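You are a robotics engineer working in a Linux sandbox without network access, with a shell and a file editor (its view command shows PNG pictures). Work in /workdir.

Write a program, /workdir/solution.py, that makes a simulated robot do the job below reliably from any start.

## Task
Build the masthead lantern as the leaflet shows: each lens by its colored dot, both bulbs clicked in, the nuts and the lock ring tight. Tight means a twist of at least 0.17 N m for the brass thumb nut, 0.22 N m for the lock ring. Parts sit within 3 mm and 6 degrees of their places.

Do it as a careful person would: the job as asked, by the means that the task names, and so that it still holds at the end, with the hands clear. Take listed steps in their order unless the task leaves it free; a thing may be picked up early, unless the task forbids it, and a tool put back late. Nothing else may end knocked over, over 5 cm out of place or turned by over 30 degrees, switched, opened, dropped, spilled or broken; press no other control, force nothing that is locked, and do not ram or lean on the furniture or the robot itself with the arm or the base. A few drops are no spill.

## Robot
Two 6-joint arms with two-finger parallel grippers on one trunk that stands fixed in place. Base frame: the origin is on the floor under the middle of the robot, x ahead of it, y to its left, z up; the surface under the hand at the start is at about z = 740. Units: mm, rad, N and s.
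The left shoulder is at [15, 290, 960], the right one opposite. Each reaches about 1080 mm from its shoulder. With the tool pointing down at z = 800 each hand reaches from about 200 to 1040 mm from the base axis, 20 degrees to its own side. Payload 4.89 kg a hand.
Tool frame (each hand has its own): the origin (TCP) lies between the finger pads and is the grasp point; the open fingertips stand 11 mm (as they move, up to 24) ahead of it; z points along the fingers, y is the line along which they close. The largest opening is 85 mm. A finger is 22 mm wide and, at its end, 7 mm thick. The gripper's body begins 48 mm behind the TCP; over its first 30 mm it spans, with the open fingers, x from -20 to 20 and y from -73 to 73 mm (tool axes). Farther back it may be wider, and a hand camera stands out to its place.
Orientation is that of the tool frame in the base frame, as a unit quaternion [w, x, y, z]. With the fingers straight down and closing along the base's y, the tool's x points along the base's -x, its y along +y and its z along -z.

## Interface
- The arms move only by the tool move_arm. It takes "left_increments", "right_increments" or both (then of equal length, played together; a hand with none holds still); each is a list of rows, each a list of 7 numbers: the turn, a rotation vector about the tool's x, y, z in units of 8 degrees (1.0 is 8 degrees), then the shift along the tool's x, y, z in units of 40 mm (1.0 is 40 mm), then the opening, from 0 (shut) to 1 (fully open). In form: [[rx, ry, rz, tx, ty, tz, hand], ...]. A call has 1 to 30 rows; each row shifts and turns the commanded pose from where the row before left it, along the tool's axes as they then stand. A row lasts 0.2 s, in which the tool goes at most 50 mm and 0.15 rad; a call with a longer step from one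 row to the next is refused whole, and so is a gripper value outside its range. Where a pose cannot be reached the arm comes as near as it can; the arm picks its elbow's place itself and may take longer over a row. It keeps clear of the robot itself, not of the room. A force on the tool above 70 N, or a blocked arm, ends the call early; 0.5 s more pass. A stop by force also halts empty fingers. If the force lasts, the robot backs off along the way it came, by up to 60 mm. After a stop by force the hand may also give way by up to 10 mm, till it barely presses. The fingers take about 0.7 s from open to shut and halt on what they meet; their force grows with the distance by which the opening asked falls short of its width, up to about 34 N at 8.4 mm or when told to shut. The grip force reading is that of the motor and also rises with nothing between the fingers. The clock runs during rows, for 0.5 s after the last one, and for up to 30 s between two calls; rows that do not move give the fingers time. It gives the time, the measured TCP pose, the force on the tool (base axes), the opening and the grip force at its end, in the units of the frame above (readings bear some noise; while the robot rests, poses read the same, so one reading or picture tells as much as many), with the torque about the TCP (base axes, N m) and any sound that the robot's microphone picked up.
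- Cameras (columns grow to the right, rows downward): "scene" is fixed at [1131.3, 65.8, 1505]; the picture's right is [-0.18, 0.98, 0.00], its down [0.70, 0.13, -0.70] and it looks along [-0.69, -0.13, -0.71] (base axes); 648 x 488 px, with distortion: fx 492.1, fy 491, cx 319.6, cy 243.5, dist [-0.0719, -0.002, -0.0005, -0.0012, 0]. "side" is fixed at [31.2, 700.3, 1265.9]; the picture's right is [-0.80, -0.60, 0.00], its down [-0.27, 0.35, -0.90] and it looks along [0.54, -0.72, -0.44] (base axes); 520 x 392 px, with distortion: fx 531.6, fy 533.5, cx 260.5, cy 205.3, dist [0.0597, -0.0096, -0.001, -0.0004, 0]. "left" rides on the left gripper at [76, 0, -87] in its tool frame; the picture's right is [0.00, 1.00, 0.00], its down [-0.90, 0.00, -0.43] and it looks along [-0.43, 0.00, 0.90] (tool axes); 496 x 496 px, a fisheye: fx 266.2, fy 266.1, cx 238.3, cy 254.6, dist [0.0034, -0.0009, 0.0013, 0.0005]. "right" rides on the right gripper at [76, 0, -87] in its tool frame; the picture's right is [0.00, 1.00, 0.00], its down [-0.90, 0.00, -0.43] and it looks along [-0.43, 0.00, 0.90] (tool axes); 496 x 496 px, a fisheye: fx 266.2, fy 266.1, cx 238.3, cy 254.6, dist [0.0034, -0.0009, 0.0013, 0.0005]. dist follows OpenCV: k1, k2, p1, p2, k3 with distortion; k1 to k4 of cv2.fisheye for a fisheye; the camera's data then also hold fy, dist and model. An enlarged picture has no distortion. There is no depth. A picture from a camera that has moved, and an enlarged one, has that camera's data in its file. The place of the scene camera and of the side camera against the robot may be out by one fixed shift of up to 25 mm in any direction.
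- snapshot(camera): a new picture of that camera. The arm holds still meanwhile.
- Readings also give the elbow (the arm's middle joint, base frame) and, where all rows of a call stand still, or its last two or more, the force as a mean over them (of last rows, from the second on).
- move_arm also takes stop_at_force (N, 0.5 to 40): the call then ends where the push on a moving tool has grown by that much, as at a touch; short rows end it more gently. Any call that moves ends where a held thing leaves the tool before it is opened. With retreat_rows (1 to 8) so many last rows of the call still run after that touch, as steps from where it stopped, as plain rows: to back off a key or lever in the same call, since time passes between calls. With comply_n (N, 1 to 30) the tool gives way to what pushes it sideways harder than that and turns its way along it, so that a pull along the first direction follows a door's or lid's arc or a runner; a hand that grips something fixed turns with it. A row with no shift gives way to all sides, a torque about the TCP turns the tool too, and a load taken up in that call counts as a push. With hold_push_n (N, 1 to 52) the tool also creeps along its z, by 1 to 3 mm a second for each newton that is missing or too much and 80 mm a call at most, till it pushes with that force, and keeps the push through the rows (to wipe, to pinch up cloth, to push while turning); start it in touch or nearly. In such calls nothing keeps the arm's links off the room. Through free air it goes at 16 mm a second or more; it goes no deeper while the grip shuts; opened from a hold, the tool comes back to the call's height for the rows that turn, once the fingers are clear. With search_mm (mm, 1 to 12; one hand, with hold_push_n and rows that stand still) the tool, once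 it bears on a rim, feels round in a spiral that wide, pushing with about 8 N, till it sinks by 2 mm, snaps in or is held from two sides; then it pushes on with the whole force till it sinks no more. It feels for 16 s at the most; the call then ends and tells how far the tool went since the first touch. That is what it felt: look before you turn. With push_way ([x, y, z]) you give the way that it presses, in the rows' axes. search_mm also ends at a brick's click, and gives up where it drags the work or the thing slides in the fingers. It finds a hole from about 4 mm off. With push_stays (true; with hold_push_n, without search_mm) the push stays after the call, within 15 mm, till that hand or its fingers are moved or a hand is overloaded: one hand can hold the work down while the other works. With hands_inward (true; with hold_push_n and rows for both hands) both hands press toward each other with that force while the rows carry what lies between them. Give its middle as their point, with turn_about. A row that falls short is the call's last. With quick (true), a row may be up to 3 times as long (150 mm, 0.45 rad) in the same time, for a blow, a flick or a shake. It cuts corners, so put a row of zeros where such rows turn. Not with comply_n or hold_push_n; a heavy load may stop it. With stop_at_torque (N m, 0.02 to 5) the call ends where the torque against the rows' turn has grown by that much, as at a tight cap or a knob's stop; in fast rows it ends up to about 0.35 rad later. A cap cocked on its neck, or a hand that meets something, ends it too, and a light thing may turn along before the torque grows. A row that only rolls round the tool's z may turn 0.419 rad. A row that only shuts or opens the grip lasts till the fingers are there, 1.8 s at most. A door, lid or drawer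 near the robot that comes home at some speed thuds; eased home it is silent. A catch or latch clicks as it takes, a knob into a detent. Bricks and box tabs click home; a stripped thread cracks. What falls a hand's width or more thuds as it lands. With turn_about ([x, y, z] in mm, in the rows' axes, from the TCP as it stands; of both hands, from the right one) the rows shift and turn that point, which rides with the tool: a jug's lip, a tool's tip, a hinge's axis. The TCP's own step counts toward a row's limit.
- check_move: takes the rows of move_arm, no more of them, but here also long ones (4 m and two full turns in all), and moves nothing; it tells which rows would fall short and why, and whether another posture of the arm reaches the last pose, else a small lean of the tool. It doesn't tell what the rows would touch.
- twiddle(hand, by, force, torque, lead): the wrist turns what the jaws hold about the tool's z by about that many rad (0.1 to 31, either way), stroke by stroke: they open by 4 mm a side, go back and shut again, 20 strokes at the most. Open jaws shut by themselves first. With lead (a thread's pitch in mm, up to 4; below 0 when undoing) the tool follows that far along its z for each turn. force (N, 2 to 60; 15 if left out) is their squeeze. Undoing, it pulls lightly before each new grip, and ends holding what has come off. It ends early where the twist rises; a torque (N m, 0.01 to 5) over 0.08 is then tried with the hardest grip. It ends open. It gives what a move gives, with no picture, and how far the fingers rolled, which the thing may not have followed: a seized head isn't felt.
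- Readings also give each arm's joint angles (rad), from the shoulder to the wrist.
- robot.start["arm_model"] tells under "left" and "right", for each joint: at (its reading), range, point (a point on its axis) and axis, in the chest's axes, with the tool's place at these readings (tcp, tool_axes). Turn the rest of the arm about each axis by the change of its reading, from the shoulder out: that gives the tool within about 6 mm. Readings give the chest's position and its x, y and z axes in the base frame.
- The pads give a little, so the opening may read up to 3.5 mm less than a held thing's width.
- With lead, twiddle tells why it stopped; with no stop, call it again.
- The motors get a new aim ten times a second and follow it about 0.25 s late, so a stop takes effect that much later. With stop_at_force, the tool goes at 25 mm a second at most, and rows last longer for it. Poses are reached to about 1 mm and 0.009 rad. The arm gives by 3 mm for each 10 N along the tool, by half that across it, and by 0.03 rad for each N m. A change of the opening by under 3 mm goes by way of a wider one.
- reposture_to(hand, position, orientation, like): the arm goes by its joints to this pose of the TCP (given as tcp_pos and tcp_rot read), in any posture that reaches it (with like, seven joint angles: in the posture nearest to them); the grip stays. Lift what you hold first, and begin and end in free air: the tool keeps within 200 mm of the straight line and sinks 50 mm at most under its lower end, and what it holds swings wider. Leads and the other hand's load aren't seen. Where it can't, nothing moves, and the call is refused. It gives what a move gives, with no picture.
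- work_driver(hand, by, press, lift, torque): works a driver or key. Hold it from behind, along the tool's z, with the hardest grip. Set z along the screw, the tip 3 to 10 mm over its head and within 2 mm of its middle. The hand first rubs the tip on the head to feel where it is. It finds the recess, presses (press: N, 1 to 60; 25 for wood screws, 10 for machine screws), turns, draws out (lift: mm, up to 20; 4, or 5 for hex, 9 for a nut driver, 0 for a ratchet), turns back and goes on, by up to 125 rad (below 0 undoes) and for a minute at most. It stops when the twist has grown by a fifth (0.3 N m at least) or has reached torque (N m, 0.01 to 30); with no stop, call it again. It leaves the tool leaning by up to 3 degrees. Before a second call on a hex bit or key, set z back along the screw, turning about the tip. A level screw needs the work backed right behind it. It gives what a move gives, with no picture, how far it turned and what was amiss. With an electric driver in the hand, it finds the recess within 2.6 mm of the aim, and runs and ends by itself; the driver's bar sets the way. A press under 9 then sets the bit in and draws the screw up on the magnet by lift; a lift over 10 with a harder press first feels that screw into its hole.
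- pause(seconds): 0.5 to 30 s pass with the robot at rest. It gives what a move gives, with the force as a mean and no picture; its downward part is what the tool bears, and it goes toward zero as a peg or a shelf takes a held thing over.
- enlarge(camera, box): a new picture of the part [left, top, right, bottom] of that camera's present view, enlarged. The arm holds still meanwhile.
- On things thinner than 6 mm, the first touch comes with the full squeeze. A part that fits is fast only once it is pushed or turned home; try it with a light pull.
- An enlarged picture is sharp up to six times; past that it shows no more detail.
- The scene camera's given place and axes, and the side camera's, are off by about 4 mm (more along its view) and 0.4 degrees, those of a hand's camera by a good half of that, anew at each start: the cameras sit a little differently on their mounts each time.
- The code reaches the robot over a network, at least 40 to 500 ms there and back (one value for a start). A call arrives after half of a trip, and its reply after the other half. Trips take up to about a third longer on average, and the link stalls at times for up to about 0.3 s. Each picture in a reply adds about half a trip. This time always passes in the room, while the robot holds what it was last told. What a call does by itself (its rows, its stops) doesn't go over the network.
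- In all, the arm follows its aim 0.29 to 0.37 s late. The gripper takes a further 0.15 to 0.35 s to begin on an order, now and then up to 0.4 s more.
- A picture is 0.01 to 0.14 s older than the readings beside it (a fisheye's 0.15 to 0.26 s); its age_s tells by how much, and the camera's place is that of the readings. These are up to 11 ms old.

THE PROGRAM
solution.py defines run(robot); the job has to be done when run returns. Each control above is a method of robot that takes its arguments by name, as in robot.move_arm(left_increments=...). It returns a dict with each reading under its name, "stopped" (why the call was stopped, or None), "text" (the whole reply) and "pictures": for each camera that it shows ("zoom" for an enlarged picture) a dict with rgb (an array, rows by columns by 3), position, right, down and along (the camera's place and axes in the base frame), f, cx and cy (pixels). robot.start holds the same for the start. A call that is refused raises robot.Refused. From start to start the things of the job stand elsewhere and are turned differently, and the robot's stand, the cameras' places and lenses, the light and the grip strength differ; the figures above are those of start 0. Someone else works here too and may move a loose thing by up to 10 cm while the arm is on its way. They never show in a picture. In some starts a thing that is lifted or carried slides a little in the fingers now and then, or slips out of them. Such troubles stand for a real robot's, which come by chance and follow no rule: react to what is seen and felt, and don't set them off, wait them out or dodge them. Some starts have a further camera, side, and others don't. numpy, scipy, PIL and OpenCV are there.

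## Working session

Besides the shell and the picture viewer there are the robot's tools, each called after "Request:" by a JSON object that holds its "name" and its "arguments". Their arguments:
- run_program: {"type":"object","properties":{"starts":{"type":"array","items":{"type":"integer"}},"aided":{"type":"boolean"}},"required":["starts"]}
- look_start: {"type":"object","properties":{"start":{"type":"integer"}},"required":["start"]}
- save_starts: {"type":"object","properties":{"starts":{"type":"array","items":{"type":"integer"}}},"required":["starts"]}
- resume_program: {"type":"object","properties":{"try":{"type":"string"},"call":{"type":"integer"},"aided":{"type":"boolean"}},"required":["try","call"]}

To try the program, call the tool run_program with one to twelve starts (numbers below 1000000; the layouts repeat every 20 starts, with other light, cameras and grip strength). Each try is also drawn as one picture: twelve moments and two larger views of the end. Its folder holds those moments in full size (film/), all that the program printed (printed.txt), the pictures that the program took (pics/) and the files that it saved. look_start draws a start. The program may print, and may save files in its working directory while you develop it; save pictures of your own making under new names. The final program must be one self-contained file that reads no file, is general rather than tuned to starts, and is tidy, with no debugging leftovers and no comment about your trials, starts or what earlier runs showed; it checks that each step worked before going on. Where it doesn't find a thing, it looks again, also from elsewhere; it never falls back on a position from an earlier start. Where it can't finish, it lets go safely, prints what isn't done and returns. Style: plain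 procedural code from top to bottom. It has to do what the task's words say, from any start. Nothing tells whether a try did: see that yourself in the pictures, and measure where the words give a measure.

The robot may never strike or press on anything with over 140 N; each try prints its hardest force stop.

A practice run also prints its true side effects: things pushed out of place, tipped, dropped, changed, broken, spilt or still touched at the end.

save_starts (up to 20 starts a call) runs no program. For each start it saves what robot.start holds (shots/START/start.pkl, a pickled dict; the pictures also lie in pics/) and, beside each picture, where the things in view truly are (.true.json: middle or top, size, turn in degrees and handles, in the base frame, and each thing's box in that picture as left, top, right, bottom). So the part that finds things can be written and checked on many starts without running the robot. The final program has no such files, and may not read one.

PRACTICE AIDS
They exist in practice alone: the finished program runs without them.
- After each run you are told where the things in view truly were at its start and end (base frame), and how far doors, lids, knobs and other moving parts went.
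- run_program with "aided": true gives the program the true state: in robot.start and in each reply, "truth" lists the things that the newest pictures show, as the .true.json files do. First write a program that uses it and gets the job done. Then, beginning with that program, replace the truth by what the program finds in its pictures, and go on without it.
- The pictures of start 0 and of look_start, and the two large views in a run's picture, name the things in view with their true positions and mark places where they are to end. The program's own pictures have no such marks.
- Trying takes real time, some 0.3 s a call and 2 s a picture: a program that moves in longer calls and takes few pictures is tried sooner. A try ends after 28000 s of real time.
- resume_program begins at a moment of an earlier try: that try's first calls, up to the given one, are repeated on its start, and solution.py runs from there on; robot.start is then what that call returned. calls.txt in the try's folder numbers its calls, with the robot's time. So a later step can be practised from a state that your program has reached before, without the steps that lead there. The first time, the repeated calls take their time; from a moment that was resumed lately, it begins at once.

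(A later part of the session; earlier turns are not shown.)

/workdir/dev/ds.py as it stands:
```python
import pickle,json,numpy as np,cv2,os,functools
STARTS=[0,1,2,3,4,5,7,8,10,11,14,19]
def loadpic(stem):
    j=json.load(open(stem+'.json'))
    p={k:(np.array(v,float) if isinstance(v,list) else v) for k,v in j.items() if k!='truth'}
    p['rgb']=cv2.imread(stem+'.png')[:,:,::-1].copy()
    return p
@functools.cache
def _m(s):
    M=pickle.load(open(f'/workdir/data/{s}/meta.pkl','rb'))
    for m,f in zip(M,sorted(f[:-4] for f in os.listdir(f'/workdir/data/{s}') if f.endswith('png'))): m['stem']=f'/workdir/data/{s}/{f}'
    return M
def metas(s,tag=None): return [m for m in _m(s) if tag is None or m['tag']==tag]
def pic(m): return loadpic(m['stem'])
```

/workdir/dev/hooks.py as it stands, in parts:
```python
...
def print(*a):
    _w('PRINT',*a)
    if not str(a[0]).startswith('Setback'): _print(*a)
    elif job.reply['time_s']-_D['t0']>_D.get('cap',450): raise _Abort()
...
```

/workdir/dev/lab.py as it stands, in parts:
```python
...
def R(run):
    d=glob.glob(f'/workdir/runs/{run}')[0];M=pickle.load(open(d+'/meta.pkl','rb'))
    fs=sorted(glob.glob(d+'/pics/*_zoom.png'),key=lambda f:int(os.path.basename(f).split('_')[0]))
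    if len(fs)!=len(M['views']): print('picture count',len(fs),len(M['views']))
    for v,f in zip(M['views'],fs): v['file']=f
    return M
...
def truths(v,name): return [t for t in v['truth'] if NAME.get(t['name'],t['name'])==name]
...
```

```bash
cd /workdir && cat dev/src/c_find.py dev/src/d_move.py
```

```text
# ---------------------------------------------------------------- finding parts by colour and outline

COLOUR = {"base": "pale", "wide bulb": "bulb", "screen": "dark", "red lens": "red", "green lens": "green",
          "white lens": "pale", "deck": "dark", "nut": "brass", "slim bulb": "bulb", "seal": "orange",
          "dome": "pale", "lock ring": "pale"}
MIRRORING_SIDES = ("base", "lock ring", "wide bulb", "slim bulb")

# The ring in which a part's coloured marks lie, and the direction of each colour.
MARKS = {"base": (Solid(61, 68, 21, 21), {"red": DOT_ANGLES["red lens"], "green": DOT_ANGLES["green lens"]}),
         "deck": (Solid(41, 49, 5, 5), {"white": 0})}


def ramp(value, zero, one):
    return np.clip((value - zero) / (one - zero), 0, 1)


def best_first(matches):
    return sorted(matches, key=lambda match: -match[0])


def colours(view):
    """How well each pixel matches each colour, judged against the table's wood in the same picture."""
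    if "colours" not in view:
        red, green, blue = np.moveaxis(np.log(view["smooth"] + 4), 2, 0)
        tones = np.stack([red - green, green - blue, green], -1)
        woody = (abs(tones[..., 0] - 0.26) < 0.2) & (abs(tones[..., 1] - 0.47) < 0.25) & (green > 3.5)
        wood = np.median(tones[woody], 0) if woody.any() else np.float32([0.25, 0.4, 4.6])
        ruddy, yellow, light = np.moveaxis(tones - wood, 2, 0)
        grey = ramp(yellow, -0.12, -0.25) * ramp(abs(ruddy - 0.55 * yellow), 0.25, 0.12)
        pale = grey * ramp(light, -0.65, -0.35)
        brass = ramp(yellow, 0.2, 0.4) * ramp(ruddy - 0.35 * yellow, 0.05, -0.1) * ramp(ruddy, -0.45, -0.3)
        dark = ramp(light - 0.35 * grey, -0.4, -0.85) * ramp(abs(ruddy), 0.55, 0.4) * ramp(yellow, 0.4, 0.15)
        wood = ramp(np.hypot(ruddy, yellow), 0.24, 0.16) * ramp(light, -0.8, -0.5)
        view["colours"] = {
            "wood": wood, "bare": wood * ramp(np.hypot(*np.gradient(light)), 0.06, 0.03),
            "red": ramp(ruddy, 0.1, 0.35) * ramp(yellow, 0.1, -0.05),
            "green": ramp(ruddy, -0.25, -0.4) * ramp(ruddy - 0.55 * yellow, -0.1, -0.25),
            "orange": ramp(ruddy, 0.28, 0.42) * ramp(yellow, 0.05, 0.2) * ramp(ruddy - 0.5 * yellow, 0, 0.12),
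            "pale": pale, "brass": brass, "bulb": np.maximum(pale, 0.5 * brass), "dark": dark,
            "white": view["smooth"].min(2) / 255}
    return view["colours"]


def from_above(view, image, centre, half, height=TABLE):
    """The image laid on a level plane, at a pixel a mm: rows along x, columns along y."""
    steps = np.arange(-half, half + 1)
    x, y = np.meshgrid(centre[0] + steps, centre[1] + steps, indexing="ij")
    pixels = project(view, np.stack([x, y, np.full(x.shape, height)], -1))
    return sample(image, pixels) * in_picture(view, pixels)


@cache
def resting_poses(name):
    """For each way in which the part can rest (standing first): its poses, turned all round."""
    standing = [turn(z=angle) for angle in np.linspace(0, 2 * pi, 64, endpoint=False)]
    if name == "screen":
        rests = [standing, [pose @ turn(y=0.12) @ turn(x=pi / 2) for pose in standing]]
    elif name in DOT_ANGLES:
        rests = [standing] + [[pose @ turn(y=side) for pose in standing[:32]] for side in (pi / 2, -pi / 2)]
    elif name in ("base", "deck", "seal"):
        rests = [standing[:1]]
    else:
        rests = [standing[:1], [pose @ turn(y=pi / 2) for pose in standing]]
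    return [[shift(*-middle_of(name, pose)[:2], -heights_of(name, pose)[0]) @ pose for pose in poses]
            for poses in rests]


def silhouette(shape, pose, eye, centre, half, height):
    """What the shape covers of a level plane as seen from the eye, drawn as from_above does."""
    drawing = np.zeros((2 * half + 1, 2 * half + 1), np.uint8)
    for solid in shape:
        rays = apply(pose, cross_sections(solid)) - eye
        spots = eye[:2] + rays[..., :2] * (height - eye[2]) / rays[..., 2:] - centre + half
        spots = np.round(16 * spots[..., ::-1]).astype(np.int32)
        is_hollow = 10 < solid.inner < 100
        for piece in [spots[i:i + 2] for i in range(len(spots) - 1)] if is_hollow else [spots]:
            cv2.fillConvexPoly(drawing, cv2.convexHull(piece.reshape(-1, 2)), 1, shift=4)
    return drawing


def match_outline(name, view, poses, centre, slack, ground=TABLE):
    """The best of the resting poses at its best place within `slack` of the centre, as (score, pose)."""
    half, height = int(1.25 * radius_of(name)) + 6, ground + middle_of(name, poses[0])[2]
    own, wood, bare = (from_above(view, colours(view)[colour], centre, half + slack, height)
                       for colour in (COLOUR[name], "wood", "bare"))
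    busy = np.maximum(own, 0.6 * (1 - wood))
    shows_top = name in MIRRORING_SIDES and not is_lying(poses[0])
    if name in MIRRORING_SIDES and not shows_top:
        own = np.maximum(own, 0.8 * (1 - bare))
    # One complex correlation gives the own colour within the outline less the clutter just outside it.
    size = [next_fast_len(len(own))] * 2
    spectrum, matches = fft2(np.complex64(own + 1j * busy), size), []
    for pose in poses:
        pose = shift(*centre, ground) @ pose
        seen_so = pose, view["eye"][:3, 3], centre, half, height
        body = silhouette(SHAPES[name], *seen_so)
        fringe = cv2.dilate(body, cv2.getStructuringElement(cv2.MORPH_ELLIPSE, (7, 7))) - body
        if shows_top:
            body = silhouette([SHAPES[name][0]._replace(low=SHAPES[name][0].high)], *seen_so)
        pattern = body * np.complex64(1 / (body.sum() + 1)) - fringe * np.complex64(1j / (fringe.sum() + 1))
        scores = ifft2(spectrum * fft2(pattern, size).conj()).real[:2 * slack + 1, :2 * slack + 1]
        row, column = np.unravel_index(scores.argmax(), scores.shape)
        matches.append((scores.max(), shift(row - slack, column - slack) @ pose))
    return best_first(matches)[0]


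def turned_by_marks(name, pose, view):
    """The pose turned as the base's dots or the deck's triangle show."""
    ring, marks = MARKS[name]
    angles, profile = radians(np.arange(0, 360, 0.25)), 0
    for colour, angle in marks.items():
        points = solid_points(ring, np.arange(ring.inner, ring.outer)[:, None], angles + angle, ring.high)
        profile += sample(colours(view)[colour], project(view, apply(pose, points))).mean(0)
    bumps = gaussian_filter1d(white_tophat(profile, 56, mode="wrap"), 12, mode="wrap")
    return pose @ turn(z=angles[bumps.argmax()])


def patches(name, view):
    """The middles of the patches of the part's colour that lie on the table."""
    table = np.zeros(view["rgb"].shape[:2], np.float32)
    plain = cv2.findNonZero(cv2.erode(np.uint8(colours(view)["wood"] > 0.9), np.ones((7, 7))))
    if plain is not None:
        cv2.fillConvexPoly(table, cv2.convexHull(plain), 1)
    size, half = int(1.4 * radius_of(name)), int(1.1 * view["radius"])
    own, wood = (from_above(view, colours(view)[colour] * table, view["aim"], half, TABLE + 15)
                 for colour in (COLOUR[name], "wood"))
    crowd = cv2.GaussianBlur(own, (0, 0), size / 4) * ramp(cv2.blur(wood, (2 * size, 2 * size)), 0.3, 0.7)
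    for _ in range(16):
        _, peak, _, (column, row) = cv2.minMaxLoc(crowd)
        if peak < 0.06:
            return
        cv2.circle(crowd, (column, row), int(0.65 * size) + 3, 0, -1)
        yield view["aim"][:2] + [row - half, column - half]


def distinct(name, matches):
    """The matches (score, pose), best first, without those that lie on a better one."""
    kept = []
    for score, pose in best_first(matches):
        gaps = [norm((middle_of(name, pose) - middle_of(name, other))[:2]) for _, other in kept]
        if score > 0.12 and min(gaps, default=np.inf) > 12 + 0.3 * radius_of(name):
            kept.append((score, pose))
    return kept


def sightings(name, views):
    """Places where the part may be, as (score, pose), best first."""
    size, rough, checked = radius_of(name), [], []
    for view in views:
        centres = list(patches(name, view))
        for poses in resting_poses(name):
            matches = [match_outline(name, view, poses[::4], centre, int(0.9 * size)) for centre in centres]
            rough += [(*match, view, poses) for match in distinct(name, matches)]
    for _, pose, view, poses in best_first(rough)[:7 + 3 * len(views)]:
        for tried, slack in ((poses[::2], int(0.4 * size)), (poses, 5)):
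            score, pose = match_outline(name, view, tried, middle_of(name, pose)[:2], slack)
        pose, shown = fit(name, pose, [view], [0, 0, 0.1, 3, 3, 0], 3.5)
        checked.append((score * (shown + 0.1), pose))
    return distinct(name, checked)


# ---------------------------------------------------------------- moving and looking

DOWN = np.diag([-1.0, 1, -1, 1])
SIDE = {"left": 1, "right": -1}
OTHER = {"left": "right", "right": "left"}
CLEAR = TABLE + 185  # at this height an empty hand passes over the finished lantern
TOUCH = 6  # N
WRIST = [0, 0, -200]  # in the tool's frame

job = SimpleNamespace()  # what is known of the robot and the work; run() sets it up


class Setback(Exception):
    """A step did not work out and may be tried again."""


def ask(control, **arguments):
    job.reply = {**job.reply, **getattr(job.robot, control)(**arguments)}
    job.clicked = job.clicked or "snap" in job.reply["text"]
    return job.reply


def tool(hand):
    pose = shift(*job.reply[f"{hand}_tcp_pos"])
    pose[:3, :3] = Rotation.from_quat(np.roll(job.reply[f"{hand}_tcp_rot"], -1)).as_matrix()
    return pose


def opening(hand):
    return job.reply[f"{hand}_width"]


def strain(hand, spot):
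    """0 amid the ring that the hand reaches pointing down; 1 at its edges and by the other arm's shoulder."""
    own = np.hypot(spot[0] - 60, spot[1] - 420 * SIDE[hand])
    other = np.hypot(spot[0] - 160, spot[1] + 325 * SIDE[hand])
    return np.maximum(abs(own - 600), 490 - other) / 310


def middle_yaw(hand, pose):
    """The tool's yaw at this place with the last joint in the middle of its range."""
    x, y = pose[0, 3] - 60, pose[1, 3] - 420 * SIDE[hand]
    return np.arctan2(y, x) + SIDE[hand] * np.arcsin(133 / max(np.hypot(x, y), 133))


def wrist_angle(hand, pose):
    return wrap(yaw_of(pose) - middle_yaw(hand, pose))


def steps_along(hand, way, step):
    """Poses a row apart along the way, turning so that the wrist stays within its range."""
    poses = way[:1]
    for start, goal in zip(way, way[1:]):
        first, last = (middle_yaw(hand, pose) + wrist_angle(hand, pose) for pose in (start, goal))
        lean = rotvec(inv(start) @ turn(z=first - last) @ goal)
        count = int(max(apart(start, goal) / step, (abs(last - first) + norm(lean)) / 0.145)) + 1
        for share in np.arange(1, count + 1) / count:
            pose = turn(z=share * (last - first)) @ start @ turn(*share * lean)
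            pose[:3, 3] = (1 - share) * start[:3, 3] + share * goal[:3, 3]
            poses.append(pose)
    return poses


def play(hand, changes, **options):
    """Plays changes of the tool's pose as rows; gives why they were stopped, or None."""
    rows = [np.r_[rotvec(change) / radians(8), change[:3, 3] / 40, job.opening[hand] / 85].tolist()
            for change in changes]
    for first in range(0, len(rows), 30):
        stopped = ask("move_arm", **{f"{hand}_increments": rows[first:first + 30]}, **options)["stopped"]
        if hand in job.holds and opening(hand) < job.holds[hand].width / 2:
            raise Setback(f"the {job.holds.pop(hand).name} slipped out of the fingers")
        if stopped:
            return stopped
    return None


def move(hand, way, step=40, **options):
    poses = steps_along(hand, [tool(hand), *way], step)
    return play(hand, [inv(a) @ b for a, b in zip(poses, poses[1:])] + [shift()], **options)


def lifted(hand, pose):
    """The pose, raised if need be so that the hand and its load pass over the parts and the lantern."""
    height = CLEAR
    if hand in job.holds:
        hold = job.holds[hand]
        gap = norm(pose[:2, 3] - job.lantern[:2, 3]) - 72 - radius_of(hold.name)
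        foot = TABLE + 76 + (lantern_height() - 52) * ramp(gap, 70, 15)
        height = foot + pose[2, 3] - heights_of(hold.name, pose @ hold.pose)[0]
    return shift(z=max(0, height - pose[2, 3])) @ pose


def travel(hand, goal):
    """Goes up, across and down. Long ways sideways keep near the robot, away from the leaflet."""
    way = [tool(hand), goal]
    near, far = sorted(way, key=lambda pose: pose[0, 3])
    back = far[0, 3] - max(near[0, 3], 600)
    if back > 30 and abs(far[1, 3] - near[1, 3]) > 200 and min(near[2, 3], far[2, 3]) < 1000:
        way.insert(1, shift(-back) @ far)
    way = [lifted(hand, pose) for pose in steps_along(hand, [lifted(hand, pose) for pose in way], 36)]
    if stopped := move(hand, [*way, goal], 45):
        raise Setback(f"the {hand} arm was stopped: {stopped}")


def servo(hand, goal, point=(0, 0, 0), tolerance=0.4):
    """Corrects the hand until a point that rides with the tool is where the goal puts it."""
    for attempt in range(12):
        now = tool(hand)
        error = apply(goal, point) - apply(now, point)
        is_askew = attempt < 3 and norm(rotvec(inv(now) @ goal)) > 0.008
        if norm(error * [1, 1, 0.6]) < tolerance + 0.04 * attempt and not is_askew:
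            return
        share = 1 if norm(error) > 1.5 else 0.75
        if move(hand, [goal if is_askew else shift(*share * error) @ now], 3, stop_at_force=TOUCH):
            break
    raise Setback(f"the {hand} hand did not get to its place")


def approach(hand, goal, point=(0, 0, 0), tolerance=0.4):
    """Goes straight to the goal, slowly and ready to stop at a touch."""
    if move(hand, [goal @ shift(z=-3)], 5, stop_at_force=TOUCH):
        raise Setback(f"something is in the way of the {hand} hand")
    servo(hand, goal, point, tolerance)


def press(hand, force, distance, **options):
    """Lets the hand sink straight down, by about that distance at most, until it bears with the force."""
    lowest = tool(hand)[2, 3] - distance
    for _ in range(6):
        before = tool(hand)
        rows = int(np.clip((before[2, 3] - lowest) / (0.35 * force) + 5, 7, 30))
        stopped = play(hand, [shift()] * rows, hold_push_n=force, push_way=(-before[2, :3]).tolist(), **options)
        height, bears = tool(hand)[2, 3], job.reply[f"{hand}_ft_force"][2] > 0.6 * force
        if stopped or options or before[2, 3] - height < 1 or height < lowest + (2 if bears else -6):
            return


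def set_opening(hand, millimetres):
    job.opening[hand] = millimetres
    play(hand, [shift()] * 2)


def park(hand):
    if hand in job.at_work:
        travel(hand, shift(420, 50 + 550 * SIDE[hand], 1000) @ DOWN)
        job.at_work.remove(hand)


def use(hand):
    park(OTHER[hand])
    job.at_work.add(hand)


def look(hand, aim, radius):
    """An enlarged view from the hand's camera of all within the radius about the aim."""
    ask("pause", seconds=0.5)  # a picture is older than the readings, so the arm has to be at rest
    lens = job.robot.start["pictures"][hand]
    x, y, z = apply(inv(tool(hand) @ job.mount[hand]), aim)
    aside = max(np.hypot(x, y), 1e-6)
    middle = np.array([x, y]) * lens["f"] * np.arctan2(aside, z) / aside + [lens["cx"], lens["cy"]]
    size = min(lens["rgb"].shape[:2])
    half = min(lens["f"] * np.arctan2(radius, norm([x, y, z])), size / 2)
    middle = np.clip(middle, half, size - half)
    box = np.r_[middle - half, middle + half].astype(int).tolist()
    zoom = ask("enlarge", camera=hand, box=box)["pictures"]["zoom"]
    return {"rgb": zoom["rgb"], "smooth": cv2.GaussianBlur(np.float32(zoom["rgb"]), (0, 0), 0.8),
            "eye": tool(hand) @ job.mount[hand], "f": zoom["f"], "centre": np.array([zoom["cx"], zoom["cy"]]),
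            "tool": tool(hand), "opening": opening(hand), "aim": np.array(aim), "radius": radius}


def look_down(hand, spot, radius, height=CLEAR):
    """A view from straight above a spot on the table."""
    use(hand)
    travel(hand, shift(spot[0] + NOMINAL_MOUNT[0, 3], spot[1], height) @ DOWN)
    return look(hand, [*spot[:2], TABLE], radius)


def survey(ahead, aside, radius):
    """Views of the whole table, each hand going out and back over its own half."""
    views = []
    for hand in sorted(SIDE, key=lambda hand: hand not in job.at_work):
        for row, y in enumerate(aside):
            for x in ahead[::-1] if row % 2 else ahead:
                views.append(look_down(hand, (x, 110 + SIDE[hand] * y), radius, 1070))
    return views
```

```bash
cd /workdir && cat dev/hooks.py dev/x_lie.py dev/lab.py dev/build.sh lg sv sm; ls . runs 2>/dev/null | head -60
```

```text
# ======== development hooks
import sys as _sys, pickle as _pickle, time as _time, traceback as _tb
np.set_printoptions(precision=1,suppress=True,linewidth=220)
_D=dict(n=0,views=[],fits=[],old=None,log=None)
_STD=('time_s','left_','right_','chest','left joints','right joints','truth','stopped','hardest','stops so')
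_NAME={'lantern base':'base','light screen':'screen','lantern deck':'deck','seal ring':'seal','lens dome':'dome','brass thumb nut':'nut'}
def _w(*a):
    _print(*a,file=_D['log'],flush=True)
_print=print
def print(*a):
    _w('PRINT',*a)
    if not str(a[0]).startswith('Setback'): _print(*a)
    elif job.reply['time_s']-_D['t0']>_D.get('cap',450): raise _Abort()
class _Abort(BaseException): pass
def _stack(k=4):
    n=[f.name for f in _tb.extract_stack()[:-2] if f.name[0] not in '<_' and f.name not in('play','ask','run','persist','build_in','look','fit','best_fit')]
    return '/'.join(n[-k:])
_ask=ask
def ask(control,**kw):
    r=_ask(control,**kw);_D['n']+=1
    if control not in('enlarge','pause'):
        h=kw.get('hand') or ('left' if 'left_increments' in kw else 'right');T=tool(h)
        extra=[l for l in r['text'].split('\n') if not l.startswith(_STD)]
        _w(_D['n'],'t%.0f'%r['time_s'],_stack(3),h[0],T[:3,3],'y%.1f'%np.degrees(yaw_of(T)),'F',r[h+'_ft_force'],'Mz',r[h+'_moment'][2],'w',r[h+'_width'],('STOP '+r['stopped']) if r['stopped'] else '',extra or '')
    tr=r.get('truth');old=_D['old']
    if tr and old and len(tr)==len(old):
        held=[h.name for h in job.holds.values()]
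        for a,b in zip(old,tr):
            if (norm(np.subtract(a['centre'],b['centre']))>2.5 or abs(a['tilt']-b['tilt'])>3) and not (_NAME.get(a['name'],a['name']) in held and min(norm(tool(h)[:3,3]-b['centre']) for h in SIDE)<50):
                _w('   MOVED',a['name'],a['centre'],a['yaw'],'->',b['centre'],b['yaw'],b['tilt'])
    if tr: _D['old']=tr
    return r
_look=look
def look(hand,aim,radius):
    v=_look(hand,aim,radius);v['k']=len(_D['views'])
    _D['views'].append({**{k:x for k,x in v.items() if k not in('rgb','smooth')},'hand':hand,'by':_stack(),'truth':job.reply.get('truth'),'done':job.done,'lantern':job.lantern,'n':_D['n'],'holds':{h:tuple(x) for h,x in job.holds.items()}})
    _w(_D['n'],'  VIEW',v['k'],_stack(3))
    return v
def _err(name,pose):
    tr=[t for t in job.reply.get('truth') or [] if _NAME.get(t['name'],t['name'])==name]
    if not tr: return ''
    m=middle_of(name,pose);t=min(tr,key=lambda t:norm(m-t['centre']))
    return f"err {m-t['centre']} tilt {np.degrees(tilt_of(pose)):.1f}/{t['tilt']}"
_fit=fit
def fit(name,guess,views,doubt,reach=3.0,others=(),about=None):
    pose,q=_fit(name,guess,views,doubt,reach,others,about);by=_stack(2)
    if 'sightings' not in by and 'fit_mount' not in by:
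        _D['fits'].append(dict(name=name,guess=guess,views=[v['k'] for v in views],doubt=doubt,reach=reach,others=[([tuple(x) for x in s],p) for s,p in others],about=about,by=by,pose=pose,q=q))
        _w('     FIT',by,name,'q%.2f'%q,pose[:3,3],'y%.1f'%np.degrees(yaw_of(pose)),'d',pose[:3,3]-guess[:3,3],_err(name,pose))
    return pose,q
_sightings=sightings
def sightings(name,views,*a,**k):
    K=_sightings(name,views,*a,**k)
    _w('     SIGHT',name,len(views),' | '.join(f"{q:.2f} {middle_of(name,T)[:2].round()} {_err(name,T)}" for q,T in K[:4]))
    return K
_insert=insert
def insert(hand,name,place):
    _insert(hand,name,place);_w('   DEPTH',name,'%.1f'%((tool(hand)@job.holds[hand].pose)[2,3]-TABLE-PARTS[name].seat),'grip',job.reply[hand+'_grip_force'])
_persist=persist
def persist(step,*a):
    _w('STEP',job.done,a[0] if a else '','t',job.reply['time_s'],'cpu %.0f'%_time.process_time())
    _D.setdefault('jobs',{})[_D['n']]=_pickle.dumps({k:v for k,v in vars(job).items() if k in('mount','lantern','done','opening','at_work')})
    _D['t0']=job.reply['time_s']
    return _persist(step,*a)
_run=run
def run(robot):
    _D['log']=open('log.txt','w')
    try: _run(robot)
    except _Abort: print('ABORTED at step',job.done)
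    except BaseException: _w(_tb.format_exc());raise
    finally:
        _w('END t',job.reply['time_s'],'cpu %.0f'%_time.process_time())
        _pickle.dump({k:_D.get(k) for k in('views','fits','jobs')},open('meta.pkl','wb'))


# ======== experiment: lay each of some parts on its side first
_LAID = set()
_build_in = build_in
def build_in(name, place):
    _D['cap'] = 700
    if job.done in (4, 5, 6, 8, 11, 13, 14) and job.done not in _LAID:
        spot = free_spot("left" if name in DOT_ANGLES else "right")
        hand = fetch(name, seat_of(name, place))
        _LAID.add(job.done)
        hold = job.holds[hand]
        at = turn(x=-1.15 * SIDE[hand]) @ turn(z=0 if name in DOT_ANGLES else pi / 2 * SIDE[hand]) @ DOWN
        part = at @ hold.pose
        at = shift(*(spot - middle_of(name, part)[:2]), TABLE + 25 - heights_of(name, part)[0]) @ at
        at[2, 3] = max(at[2, 3], TABLE + 70)
        lantern = np.vstack([apply(p, CORNERS[n]) for n, p in built()])
        while outside(hand_shape(30) + [slab(-70, 70, 70, -330, -140)], apply(inv(at), lantern)).min() < 15:
            at[2, 3] += 5
        try:
            move(hand, [shift(z=990 - tool(hand)[2, 3]) @ tool(hand), shift(z=990 - at[2, 3]) @ at, at], 25)
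        except Setback as s:
            _w("LAY", s)
        job.holds.pop(hand, None)
        set_opening(hand, hold.width + 25)
        move(hand, [shift(z=20) @ tool(hand) @ shift(z=-50)], 10)
        move(hand, [shift(z=120) @ tool(hand)], 20)
        job.last_spot = spot
        _w("PRINT laid", name, int(at[2, 3]), [(t["centre"], t["tilt"]) for t in job.reply["truth"] if _NAME.get(t["name"], t["name"]) == name and (name != 'nut' or t['tilt'] > 5)])
    return _build_in(name, place)
import sys,glob; sys.path.insert(0,'/workdir/dev')
from ds import *; from mont import mont
np.set_printoptions(precision=2,suppress=True,linewidth=200)
for _f in sorted(glob.glob('/workdir/dev/src/*.py')): exec(compile(open(_f).read(),_f,'exec'))
def given(p):
    E=np.eye(4);E[:3,:3]=Rotation.from_matrix(np.stack([p['right'],p['down'],p['along']],1)).as_matrix();E[:3,3]=p['position'];return E
CAL=pickle.load(open('/workdir/dev/cal.pkl','rb')) if os.path.exists('/workdir/dev/cal.pkl') else {}
def mkview(s,m,cal=True):
    p=pic(m);T=np.eye(4);T[:3,3],T[:3,:3]=m['tcp']
    v=dict(rgb=p['rgb'],f=p['f'],centre=np.array([p['cx'],p['cy']]),tool=T,opening=m['w'],hand=m['h'],eye=given(p),given=given(p))
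    v['smooth']=cv2.GaussianBlur(v['rgb'].astype(np.float32),(0,0),0.8)
    if cal and (s,m['h']) in CAL: v['eye']=T@CAL[s,m['h']]
    if m['tag']=='survey': v['aim']=np.r_[T[0,3]-76,T[1,3],740];v['radius']=210
    return v
NAME={'lantern base':'base','light screen':'screen','lantern deck':'deck','seal ring':'seal','lens dome':'dome','brass thumb nut':'nut'}
def tpose(t):
    n=NAME.get(t['name'],t['name']);a=radians(t['yaw']);T=shift(*t['centre'][:2],t['foot_top_z'][0])
    if n in('base','deck'): return n,T@turn(z=a-pi/2)
    if n=='screen': return n,T@turn(z=a+pi)@shift(-18)
    if n.endswith('lens'): return n,T@turn(z=a)@shift((31 if 'white' in n else 23)/2-2.9)
    return n,T
def overlay(v,items,others=(),scale=2,crop=True,size=None):
    im=cv2.resize(v['rgb'],None,fx=scale,fy=scale,interpolation=cv2.INTER_CUBIC);allu=[]
    for n,T in items:
        P,D=visible_edges(n,T,v,others)
        if not len(P): continue
        mt=match_edges(v,T,P,D,0.8);e=misfit(v,T,P,mt);q=mt[2]*np.exp(-(e/.7)**2)
        u=(project(v,apply(T,P))+.5)*scale-.5;allu.append(u)
        for (x,y),k in zip(u,q): cv2.circle(im,(int(x*16),int(y*16)),14,(0,255,255) if k>.5 else (255,0,255),-1,cv2.LINE_AA,4)
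    if crop and allu:
        u=np.vstack(allu);c=(u.min(0)+u.max(0))/2;r=int((u.max(0)-u.min(0)).max()/2+25)
        im=cv2.getRectSubPix(im,(2*r,2*r),(float(c[0]),float(c[1])))
    return cv2.resize(im,(size,size),interpolation=cv2.INTER_AREA if size<len(im) else cv2.INTER_CUBIC) if size else im
@functools.cache
def R(run):
    d=glob.glob(f'/workdir/runs/{run}')[0];M=pickle.load(open(d+'/meta.pkl','rb'))
    fs=sorted(glob.glob(d+'/pics/*_zoom.png'),key=lambda f:int(os.path.basename(f).split('_')[0]))
    if len(fs)!=len(M['views']): print('picture count',len(fs),len(M['views']))
    for v,f in zip(M['views'],fs): v['file']=f
    return M
def V(run,k):
    v=dict(R(run)['views'][k]);v['rgb']=cv2.imread(v['file'])[:,:,::-1].copy();v['smooth']=cv2.GaussianBlur(np.float32(v['rgb']),(0,0),0.8);return v
def truths(v,name): return [t for t in v['truth'] if NAME.get(t['name'],t['name'])==name]
def terr(v,name,T):
    t=min(truths(v,name),key=lambda t:norm(middle_of(name,T)-t['centre']))
    return np.r_[middle_of(name,T)-t['centre'],np.degrees(wrap(yaw_of(T)-yaw_of(tpose(t)[1])))*(is_wall(name) or name in MARKS)*(t['tilt']<20),np.degrees(tilt_of(T))-t['tilt']].round(1)
def oth(f): return [([Solid(*x) for x in s],p) for s,p in f['others']]
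#!/bin/sh
# usage: build.sh [final | extra files...]
cd /workdir
if [ "$1" = final ]; then cat dev/src/*.py > solution.py; else cat dev/src/*.py "$@" dev/hooks.py > solution.py; fi
python3 -c "import solution" && rm -rf __pycache__ && wc -l solution.py
#!/bin/sh
# lg RUN STEP [exclude-regex] : compact log of one step
awk "/^STEP/{on=(\$2==$2)} on" /workdir/runs/$1*/log.txt | grep -vE "${3:-servo/move}" | sed -E 's/ +/ /g; s/\[ /[/g; s/ \]/]/g; s/ tilt 0.0\/0//g; s/\/move / /; s/ Mz [-0-9.]+//; s/stopped in row [0-9]+ \([a-z]+ hand\): //; s/out of reach, approached as far as the arm can//; s/the force on the tool changed.*/FORCE/; /press|STOP/!s/ F \[[^]]*\]//' | cut -c1-${W:-170}
#!/bin/sh
# sv RUN scale k... : show views (with the best fit drawn if k ends in f)
exec /workdir/py - "$@" <<'P'
from lab import *
run=sys.argv[1];ims=[]
for a in sys.argv[3:]:
    if 'start' in a: run=a;continue
    k=int(a.rstrip('f'));v=V(run,k);im=v['rgb']
    if a.endswith('f'):
        F=[f for f in R(run)['fits'] if k in f['views']];f=max([f for f in F if f['name']==F[-1]['name']],key=lambda f:f['q'])
        im=overlay(v,[(f['name'],f['pose'])],oth(f),2,False,496)
    im=cv2.resize(im,(496,496));cv2.putText(im,a,(5,25),0,.8,(255,255,255),2);ims.append(im)
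mont(ims,'/workdir/tmp/a.png',max(1,int(3.7/float(sys.argv[2]))),float(sys.argv[2]))
P
#!/bin/sh
# sm RUNPREFIX : summary of setbacks per start
for d in /workdir/runs/$1*; do echo "== $(basename $d) $(grep ^END $d/log.txt)"; awk '/^STEP/{s=$2} /^PRINT/{sub(/PRINT (Setback: )?/,"");print "  " s ": " $0}' $d/log.txt | cut -c1-130 | uniq -c | sed -E 's/^ +1 +/  /'; done
.:
data
dev
lg
pics
py
runs
shots
sm
solution.py
start0
sv
tmp

runs:
002_start0
003_start0
004_start0
005_start20
006_start20
006_start24
006_start39
007_start39
008_start20
009_start20
010_start20
011_start0
011_start1
011_start10
011_start11
011_start14
011_start19
011_start2
011_start3
011_start4
011_start5
011_start7
011_start8
012_start24
013_start24
014_start21
015_start21
016_start22
016_start23
016_start24
016_start26
016_start31
016_start39
017_start26
018_start26
019_start26
020_start40
020_start44
020_start46
020_start48
020_start49
020_start52
020_start53
020_start55
```

```bash
cd /workdir && W=190 ./lg 022_start47 8 'servo/move|FIT track|travel' | head -120
```

```text
STEP 8 nut t 1085.2 cpu 43
518 VIEW 108 free_spot/look_down
 SIGHT nut 8 0.53 [425. -13.] err [-2.7 -0.3 -0.] | 0.51 [393. -67.] err [-3.5 -0.7 -0.] | 0.46 [448. -199.] err [-3.7 0.3 -0.]
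521 VIEW 109 fetch/find/look_down
 SIGHT nut 1 0.81 [428. -13.] err [0.3 0. -0.] | 0.17 [397. -64.] err [1.2 2.4 -0.]
524 VIEW 110 fetch/pick_up
 FIT pick_up/measure nut q0.79 [428.4 -13. 740.] y-0.1 d [0.1 -0.1 0.] err [0.4 -0. 0.]
 FIT pick_up/measure nut q0.80 [428.4 -13. 740.] y-0.4 d [-2.9 -0. 0.] err [0.4 -0. 0.]
 FIT pick_up/measure nut q0.79 [428.4 -13.1 740.] y0.8 d [-1.4 -2.7 0.] err [0.4 -0.1 0.]
 FIT pick_up/measure nut q0.80 [428.4 -13. 740.] y-1.0 d [1.6 -2.6 0.] err [0.4 -0. 0.]
 FIT pick_up/measure nut q0.80 [428.4 -13. 740.] y0.1 d [3.1 -0.1 0.] err [0.4 -0. 0.]
 FIT pick_up/measure nut q0.79 [428.4 -13.1 740.] y0.2 d [1.6 2.5 0.] err [0.4 -0.1 0.]
 FIT pick_up/measure nut q0.80 [428.4 -13.1 740.] y0.8 d [-1.4 2.5 0.] err [0.4 -0.1 0.]
 FIT pick_up/measure nut q0.81 [428.4 -13.1 741.] y-0.6 d [-0. -0.1 -5.] err [0.3 -0.1 1.]
 FIT pick_up/measure nut q0.81 [428.4 -13.1 740.7] y-0.6 d [0. 0. -0.3] err [0.3 -0.1 0.7]
 FIT pick_up/measure nut q0.73 [428.7 -13.3 740.] y-0.1 d [0.3 -0.2 -0.] err [0.6 -0.3 0.]
525 t1112 fetch/pick_up r [428.9 -12.9 827.7] y0.1 w 34.8 
526 t1115 close_on/approach r [427.6 -13.1 769.9] y0.2 w 34.8 
530 t1122 pick_up/close_on/set_opening r [429.4 -13.3 765.9] y-0.3 w 24.1 
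532 VIEW 111 fetch/pick_up/check_hold
 FIT pick_up/check_hold nut q0.84 [428.8 -13.3 740.] y-0.3 d [0.1 0.1 -0.] err [0.8 0.7 -0.] tilt 0.2/1
 FIT pick_up/check_hold nut q0.83 [428.9 -13.3 740.] y-0.3 d [-3.8 0.1 -0.] err [0.8 0.7 0.] tilt 0.2/1
 FIT pick_up/check_hold nut q0.31 [425.6 -13.3 740.] y-0.3 d [0.9 0. -0.] err [-2.5 0.7 0.] tilt 0.2/1
533 t1127 fetch/pick_up r [429.5 -12.1 781.5] y-0.3 w 24.1 
534 t1134 move r [420.5 149.6 946.7] y-89.7 w 23.6 
535 t1136 move r [422.2 148.5 811.4] y-89.9 w 23.6 
536 t1138 set_opening r [422.3 148.5 811.2] y-89.7 w 48.1 
 MOVED brass thumb nut [422.0, 165.0, 805.0] 78.0 -> [429.0, 125.0, 748.0] -36.0 180
537 t1141 move r [422.9 104.7 851.7] y-89.7 w 48.1 
538 t1144 move r [422.2 103.2 969.9] y-89.9 w 48.1 
PRINT laid nut 810 [([429.0, 125.0, 748.0], 180)]
541 VIEW 112 fetch/find/look_down
 SIGHT nut 1 0.63 [428. 125.] err [-0.5 0.2 0.] tilt 0.0/180
544 VIEW 113 fetch/find/look_down
 SIGHT nut 1 0.63 [429. 125.] err [-0.2 -0.2 0.] tilt 0.0/180
547 VIEW 114 fetch/pick_up
 FIT pick_up/measure nut q0.65 [428.7 124.4 740.] y0.5 d [-0.1 -0.3 -0.] err [-0.3 -0.6 0.] tilt 0.0/180
 FIT pick_up/measure nut q0.33 [432.2 124.8 740.] y-0.1 d [0.4 0. 0.] err [3.2 -0.2 0.] tilt 0.0/180
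 FIT pick_up/measure nut q0.39 [430.9 127.6 740.] y-1.2 d [0.6 0.2 0.] err [1.9 2.6 0.] tilt 0.0/180
 FIT pick_up/measure nut q0.64 [428.6 125.2 740.] y1.0 d [1.3 -2.2 -0.] err [-0.4 0.2 -0.] tilt 0.0/180
 FIT pick_up/measure nut q0.66 [428.8 124.8 740.] y-0.2 d [3. 0.1 -0.] err [-0.3 -0.2 0.] tilt 0.0/180
 FIT pick_up/measure nut q0.67 [428.6 124.2 740.] y-3.1 d [1.2 2. -0.] err [-0.5 -0.8 -0.] tilt 0.0/180
 FIT pick_up/measure nut q0.39 [430.8 121.7 740.] y0.7 d [0.5 -0.5 0.] err [1.8 -3.3 0.] tilt 0.0/180
 FIT pick_up/measure nut q0.67 [428.8 124.7 740.5] y0.0 d [-0.2 -0.1 -5.5] err [-0.3 -0.3 0.5] tilt 0.0/180
 FIT pick_up/measure nut q0.48 [428.8 124.6 753.5] y-0.0 d [-0.3 -0.2 -0.5] err [-0.3 -0.4 13.5] tilt 0.0/180
 FIT pick_up/measure nut q0.30 [432.1 125.2 747.3] y-0.0 d [0.2 0.4 1.3] err [3. 0.2 7.3] tilt 0.0/180
 FIT pick_up/measure nut q0.25 [432.1 125.3 755.5] y-0.0 d [0.1 0.5 1.5] err [3. 0.3 15.5] tilt 0.0/180
 FIT pick_up/measure nut q0.37 [431.1 127.4 741.4] y-3.4 d [0.7 -0. -4.6] err [2. 2.4 1.4] tilt 0.0/180
 FIT pick_up/measure nut q0.25 [431.7 126.4 755.4] y-0.0 d [1.2 -1. 1.4] err [2.7 1.4 15.4] tilt 0.0/180
 FIT pick_up/measure nut q0.64 [428.8 124.8 738.9] y-0.4 d [1.4 -2.6 -7.1] err [-0.2 -0.2 -1.1] tilt 0.0/180
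 FIT pick_up/measure nut q0.58 [428.6 124.7 749.4] y-0.1 d [1.1 -2.7 -4.6] err [-0.4 -0.3 9.4] tilt 0.0/180
 FIT pick_up/measure nut q0.65 [428.8 124.6 739.2] y-0.0 d [2.9 -0.1 -6.8] err [-0.2 -0.4 -0.8] tilt 0.0/180
 FIT pick_up/measure nut q0.67 [428.7 124.6 740.7] y0.3 d [2.7 -0.2 -13.3] err [-0.3 -0.4 0.7] tilt 0.0/180
 FIT pick_up/measure nut q0.66 [428.6 124.3 740.1] y-1.2 d [1.2 2.1 -5.9] err [-0.4 -0.7 0.1] tilt 0.0/180
 FIT pick_up/measure nut q0.59 [428.6 124.7 750.] y0.4 d [1.1 2.5 -4.] err [-0.4 -0.3 10.] tilt 0.0/180
 FIT pick_up/measure nut q0.33 [431.4 122.4 741.2] y3.3 d [0.9 0.2 -4.8] err [2.3 -2.6 1.2] tilt 0.0/180
 FIT pick_up/measure nut q0.43 [429.3 124.3 761.9] y0.0 d [-1.3 2.1 7.9] err [0.2 -0.7 21.9] tilt 0.0/180
 FIT pick_up/measure nut q0.66 [428.7 124.5 740.5] y-0.1 d [-0. -0.2 -0.] err [-0.3 -0.5 0.5] tilt 0.0/180
 FIT pick_up/measure nut q0.62 [428.5 123.9 740.] y0.5 d [-0.2 -0.5 -0.] err [-0.5 -1.1 0.] tilt 0.0/180
548 t1163 fetch/pick_up r [428.9 123.2 828.] y0.6 w 33.9 
549 t1167 close_on/approach r [430. 124.1 767.9] y0.6 w 33.9 
551 t1171 pick_up/close_on/set_opening r [428.7 124.4 767.1] y0.6 w 24.1 
553 VIEW 115 fetch/pick_up/check_hold
 FIT pick_up/check_hold nut q0.71 [428. 124.5 740.] y0.6 d [-0.5 -0. -0.] err [-1. 0.4 0.] tilt 0.2/180
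 FIT pick_up/check_hold nut q0.43 [432.8 124.6 740.] y0.6 d [0.3 0. 0.] err [3.8 0.6 0.] tilt 0.2/180
 FIT pick_up/check_hold nut q0.68 [425.9 124.5 740.] y0.6 d [1.4 0.1 0.] err [-3.2 0.5 0.] tilt 0.2/180
554 t1175 fetch/pick_up r [427.8 123.8 782.2] y0.6 w 24.1 
557 VIEW 116 insert/insert/line_up
 FIT line_up/track_lantern ('rims', 'deck') q0.76 [612.6 108. 802.3] y-151.8 d [0.6 -0. 0.] 
 FIT line_up/track_lantern ('details', 0) q0.52 [612.4 108. 740.] y-151.6 d [-0.2 0. -0.] 
 FIT insert/line_up stud q0.50 [559.2 79.6 740.] y28.4 d [-0.1 0.4 0.] 
559 VIEW 117 insert/line_up/check_hold
 FIT line_up/check_hold nut q0.57 [558.5 78.8 870.7] y-0.1 d [-0. 0. 0.6] err [0.4 -0.2 0.7] tilt 0.3/180
 FIT line_up/check_hold nut q0.56 [558.5 78.8 866.] y-0.1 d [-0.1 -0. -1.1] err [0.4 -0.2 -4.] tilt 0.3/180
 FIT line_up/check_hold nut q0.57 [558.5 78.8 865.9] y-0.1 d [-0. 0. 1.8] err [0.4 -0.2 -4.1] tilt 0.3/180
 FIT line_up/check_hold nut q0.56 [558.4 78.8 871.3] y-0.1 d [-0.1 -0. -1.8] err [0.3 -0.2 1.3] tilt 0.3/180
 FIT line_up/check_hold nut q0.34 [558.5 78.8 875.9] y-0.1 d [0. -0. -0.2] err [0.4 -0.2 5.9] tilt 0.3/180
 FIT line_up/check_hold nut q0.24 [558.6 78.7 860.1] y-0.1 d [0. -0. -1.] err [0.5 -0.2 -9.9] tilt 0.3/180
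 FIT line_up/check_hold nut q0.25 [558.6 78.7 859.] y-0.1 d [-0. -0. 0.9] err [0.5 -0.2 -11.] tilt 0.3/180
 FIT line_up/check_hold nut q0.29 [558.6 78.7 854.] y-0.1 d [0. -0. -1.1] err [0.5 -0.2 -16.] tilt 0.3/180
 FIT line_up/check_hold nut q0.29 [558.6 78.7 853.8] y-0.1 d [0. -0. 1.7] err [0.5 -0.2 -16.2] tilt 0.3/180
560 t1184 insert/insert r [559.5 79.3 896.8] y-0.1 w 22.9 
561 t1187 insert/approach r [559.7 80.8 852.] y-0.1 w 22.9 
571 t1204 insert/insert/press r [559.6 80.2 835.2] y-0.1 F [0.1, 0.0, 1.9] w 22.9 
572 t1206 insert/insert/press r [559.6 80.2 835.2] y-0.1 F [-0.2, -0.7, 2.8] w 22.9 
573 t1210 insert/insert r [560.1 80.1 896.8] y-0.1 w 22.9 
576 VIEW 118 insert/insert/line_up
 FIT line_up/track_lantern ('rims', 'deck') q0.76 [612.2 108.4 802.3] y-151.6 d [-0.2 0.4 0.] 
 FIT line_up/track_lantern ('details', 0) q0.53 [612. 108.4 740.] y-151.6 d [-0.2 0. -0.] 
 FIT insert/line_up stud q0.56 [559. 79.9 740.] y28.4 d [0.2 0.2 0.] 
578 VIEW 119 insert/line_up/check_hold
 FIT line_up/check_hold nut q0.57 [558.6 80. 870.6] y-0.1 d [-0.1 0. 0.4] err [-0.5 0.1 1.6] tilt 0.5/179
 FIT line_up/check_hold nut q0.57 [558.5 79.9 865.7] y-0.1 d [-0.1 -0. -1.5] err [-0.5 -0. -3.3] tilt 0.5/179
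 FIT line_up/check_hold nut q0.57 [558.6 79.9 865.7] y-0.1 d [-0. -0. 1.4] err [-0.5 -0. -3.3] tilt 0.5/179
 FIT line_up/check_hold nut q0.53 [558.5 80. 871.1] y-0.1 d [-0.1 -0. -2.1] err [-0.5 0.1 2.1] tilt 0.5/179
 FIT line_up/check_hold nut q0.35 [558.6 80. 875.9] y-0.1 d [-0. -0. -0.3] err [-0.4 0.1 6.9] tilt 0.5/179
 FIT line_up/check_hold nut q0.22 [558.5 79.9 860.7] y-0.1 d [-0. -0. -0.6] err [-0.5 -0. -8.3] tilt 0.5/179
 FIT line_up/check_hold nut q0.25 [558.6 79.9 858.7] y-0.1 d [-0. -0. 0.4] err [-0.5 -0. -10.3] tilt 0.5/179
 FIT line_up/check_hold nut q0.29 [558.6 79.8 853.8] y-0.1 d [-0. -0. -1.5] err [-0.5 -0.1 -15.2] tilt 0.5/179
 FIT line_up/check_hold nut q0.30 [558.6 79.8 853.6] y-0.1 d [0. 0. 1.3] err [-0.4 -0.1 -15.4] tilt 0.5/179
579 t1218 insert/insert r [559.7 78.9 896.5] y-0.1 w 22.9 
580 t1221 insert/approach r [558.9 80.9 852.9] y0.3 w 22.9 
587 t1233 insert/insert/press r [560. 79.7 835.4] y0.3 F [-1.6, -0.3, 5.3] w 22.9 
588 t1238 insert/insert/press r [558.6 80. 835.4] y0.3 F [-0.7, 0.5, 0.4] w 22.9 STOP it sank and bears again, or is held from two sides; the commanded pose is now the measured one ['the rig
589 t1242 insert/insert r [558.4 80.8 896.6] y0.3 w 22.9 
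592 VIEW 120 insert/insert/line_up
 FIT line_up/track_lantern ('rims', 'deck') q0.76 [611.9 108.6 802.3] y-151.6 d [-0.1 0.2 0.] 
 FIT line_up/track_lantern ('details', 0) q0.57 [611.8 108.6 740.] y-151.6 d [-0.1 -0.1 -0.] 
 FIT insert/line_up stud q0.54 [558.6 80. 740.] y28.4 d [-0. 0.1 0.] 
594 VIEW 121 insert/line_up/check_hold
 FIT line_up/check_hold nut q0.54 [558.4 80. 870.8] y-0.2 d [-0.1 0. 0.1] err [-0.6 -0. 0.8] tilt 0.2/180
 FIT line_up/check_hold nut q0.56 [558.4 80. 865.8] y-0.2 d [-0.1 -0. -1.8] err [-0.6 -0. -4.2] tilt 0.2/180
 FIT line_up/check_hold nut q0.57 [558.5 80. 865.8] y-0.2 d [-0. -0. 1.1] err [-0.6 -0. -4.2] tilt 0.2/180
 FIT line_up/check_hold nut q0.55 [558.4 80. 870.9] y-0.2 d [-0.1 0. -2.7] err [-0.7 -0. 0.9] tilt 0.2/180
 FIT line_up/check_hold nut q0.35 [558.5 80. 875.8] y-0.2 d [-0. 0. -0.8] err [-0.6 -0.1 5.8] tilt 0.2/180
 FIT line_up/check_hold nut q0.20 [558.5 80. 860.7] y-0.2 d [-0. -0. -0.9] err [-0.6 0. -9.3] tilt 0.2/180
 FIT line_up/check_hold nut q0.24 [558.5 80. 858.8] y-0.2 d [-0. -0. 0.2] err [-0.6 0. -11.2] tilt 0.2/180
 FIT line_up/check_hold nut q0.29 [558.5 80.1 853.9] y-0.2 d [-0. -0. -1.7] err [-0.6 0. -16.1] tilt 0.2/180
 FIT line_up/check_hold nut q0.29 [558.5 80.1 853.7] y-0.2 d [0. -0. 1.1] err [-0.5 0. -16.3] tilt 0.2/180
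595 t1249 insert/insert r [558.9 79.2 896.8] y0.2 w 22.9 
```

View /workdir/start0/pics/000_scene.png

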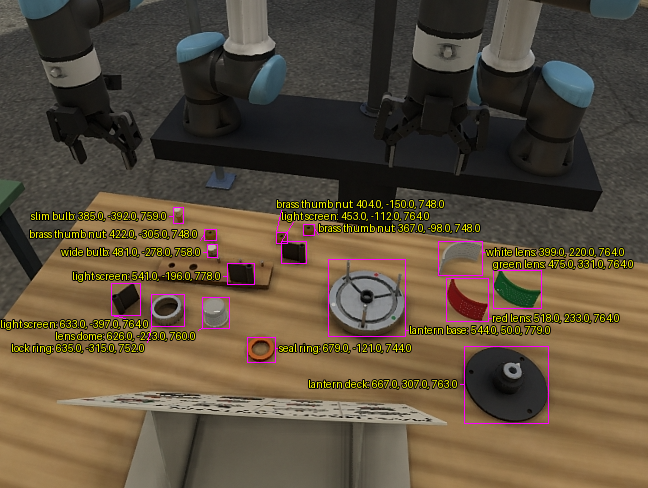

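```bash
cd /workdir && for s in 70 73; do echo == $s; W=200 ./lg 022_start$s 8 'servo/move|FIT|travel|VIEW|SIGHT' | grep -E 'press|tighten|twiddle|MOVED|PRINT|DEPTH' | tail -22; done; ls runs/022_start70; ./py - <<'P'
from lab import *
for s in (70,73,61):
    M=R(f'022_start{s}')
    for v in M['views'][::-1]:
        T=truths(v,'nut')
        if len(T)==3: print(s,[(t['centre'],t['tilt']) for t in T]);break
P
```

```text
== 70
670 t1261 insert/insert/press r [442.2 87.4 834.8] y-0.0 F [-1.3, -1.3, 7.5] w 23.5 
681 t1279 insert/insert/press r [441.2 87.5 835.] y0.1 F [-1.0, -0.8, 6.6] w 23.5 
682 t1283 insert/insert/press r [441.6 88.1 835.] y0.1 F [0.9, -1.4, 1.5] w 23.5 STOP it sank and bears again, or is held from two sides; the commanded pose is now the measured one ['the right tool we
692 t1300 insert/insert/press r [442.2 88. 835.] y0.1 F [-1.3, -1.5, 5.4] w 23.5 
693 t1303 insert/insert/press r [441.1 87. 835.] y0.0 F [0.6, 0.3, 0.3] w 23.5 STOP it sank and bears again, or is held from two sides; the commanded pose is now the measured one ['the right tool went
PRINT Setback: the nut does not go down on its seat.
697 t1317 put_down/press r [595.3 -111.3 766.8] y-0.3 F [-0.9, -0.6, 2.1] w 23.5 
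737 t1380 insert/insert/press r [441.8 87.6 840.6] y0.2 F [-0.9, -0.9, -0.5] w 23.6 
738 t1382 insert/insert/press r [441.7 87.5 834.5] y0.2 F [-0.8, -0.8, 4.2] w 23.6 
754 t1406 insert/insert/press r [441.1 88. 836.7] y-0.3 F [0.3, -0.9, 0.9] w 23.6 
755 t1409 insert/insert/press r [441.3 88.2 834.7] y-0.3 F [-0.8, -1.2, 4.7] w 23.6 
756 t1412 insert/insert/press r [440.4 86.8 834.8] y-0.3 F [0.7, 1.0, 1.1] w 23.6 STOP it sank and bears again, or is held from two sides; the commanded pose is now the measured one ['the right tool w
 DEPTH nut -4.0 grip 19.9
757 t1478 tighten r [441.7 86.6 836.4] y-110.4 w 37.0 ['fingers rolled: 17.628', 'strokes: 7']
758 t1540 tighten r [442.2 86.6 836.8] y-110.4 w 36.0 ['fingers rolled: 15.708', 'strokes: 6']
759 t1604 tighten r [441.7 87.4 836.9] y-110.4 w 36.0 ['fingers rolled: 15.708', 'strokes: 6']
760 t1667 tighten r [441.9 87. 837.3] y-110.2 w 36.8 ['fingers rolled: 15.708', 'strokes: 6']
761 t1730 tighten r [441.6 86.9 838.] y-110.4 w 35.4 ['fingers rolled: 15.708', 'strokes: 6']
762 t1792 tighten r [442.5 87. 839.] y-110.4 w 36.2 ['fingers rolled: 15.708', 'strokes: 6']
763 t1855 tighten r [442.3 87.4 840.8] y-110.4 w 35.5 ['fingers rolled: 15.708', 'strokes: 6']
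764 t1928 tighten r [442.2 86.7 842.] y-110.2 w 35.5 ['fingers rolled: 15.708', 'strokes: 6']
765 t1945 tighten r [443.5 87.2 845.] y70.0 F [0.3, 0.3, 0.9] w 15.0 STOP the grip shut on nothing ['fingers rolled: 0.0', 'strokes: 0']
== 73
 MOVED brass thumb nut [375.0, 43.0, 802.0] -178.0 -> [373.0, -1.0, 748.0] 147.0 180
PRINT laid nut 810 [([373.0, -1.0, 748.0], 180)]
557 t935 insert/insert/press r [504.2 92.1 834.7] y-0.0 F [-1.6, -1.9, 6.4] w 23.5 
567 t950 insert/insert/press r [505. 92.1 842.3] y0.1 F [-1.8, -0.6, 2.1] w 23.5 
568 t952 insert/insert/press r [504.9 92.1 834.8] y0.1 F [0.7, 0.0, 1.6] w 23.5 
569 t954 insert/insert/press r [504.9 92.1 834.7] y0.1 F [0.6, -1.1, 2.9] w 23.5 
 DEPTH nut -3.9 grip 33.6
570 t1016 tighten r [504.9 91.2 835.8] y-110.4 w 35.5 ['fingers rolled: 17.628', 'strokes: 7']
571 t1078 tighten r [505.5 92.6 837.1] y-111.1 w 35.5 ['fingers rolled: 15.708', 'strokes: 6']
572 t1138 tighten r [505.1 91.4 836.7] y-111.3 w 35.5 ['fingers rolled: 15.708', 'strokes: 6']
573 t1200 tighten r [504.6 91.7 837.8] y-111.1 w 35.5 ['fingers rolled: 15.708', 'strokes: 6']
574 t1262 tighten r [505.4 91.2 839.] y-110.8 w 35.5 ['fingers rolled: 15.708', 'strokes: 6']
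575 t1323 tighten r [505.7 90.8 844.2] y-110.6 w 35.9 ['fingers rolled: 15.708', 'strokes: 6']
576 t1391 tighten r [505.4 92.6 845.4] y-110.4 w 24.8 ['fingers rolled: 15.708', 'strokes: 6']
577 t1457 tighten r [506.2 91.8 846.8] y-110.1 w 24.1 ['fingers rolled: 15.708', 'strokes: 6']
578 t1460 tighten r [504.7 91.8 847.9] y-110.1 F [-0.2, -0.7, 0.4] w 0.0 STOP the jaws are shut, and hold nothing ['fingers rolled: 0.0', 'strokes: 0']
calls.txt
film
film.png
log.txt
meta.pkl
pics
printed.txt
solution.py
70 [([527.0, 141.0, 816.0], 0), ([523.0, 30.0, 816.0], 0), ([442.0, 88.0, 816.0], 180)]
73 [([604.0, 105.0, 816.0], 0), ([555.0, 5.0, 816.0], 0), ([506.0, 91.0, 816.0], 180)]
61 [([629.0, 232.0, 816.0], 0), ([521.0, 206.0, 816.0], 0), ([595.0, 138.0, 816.0], 0)]
```

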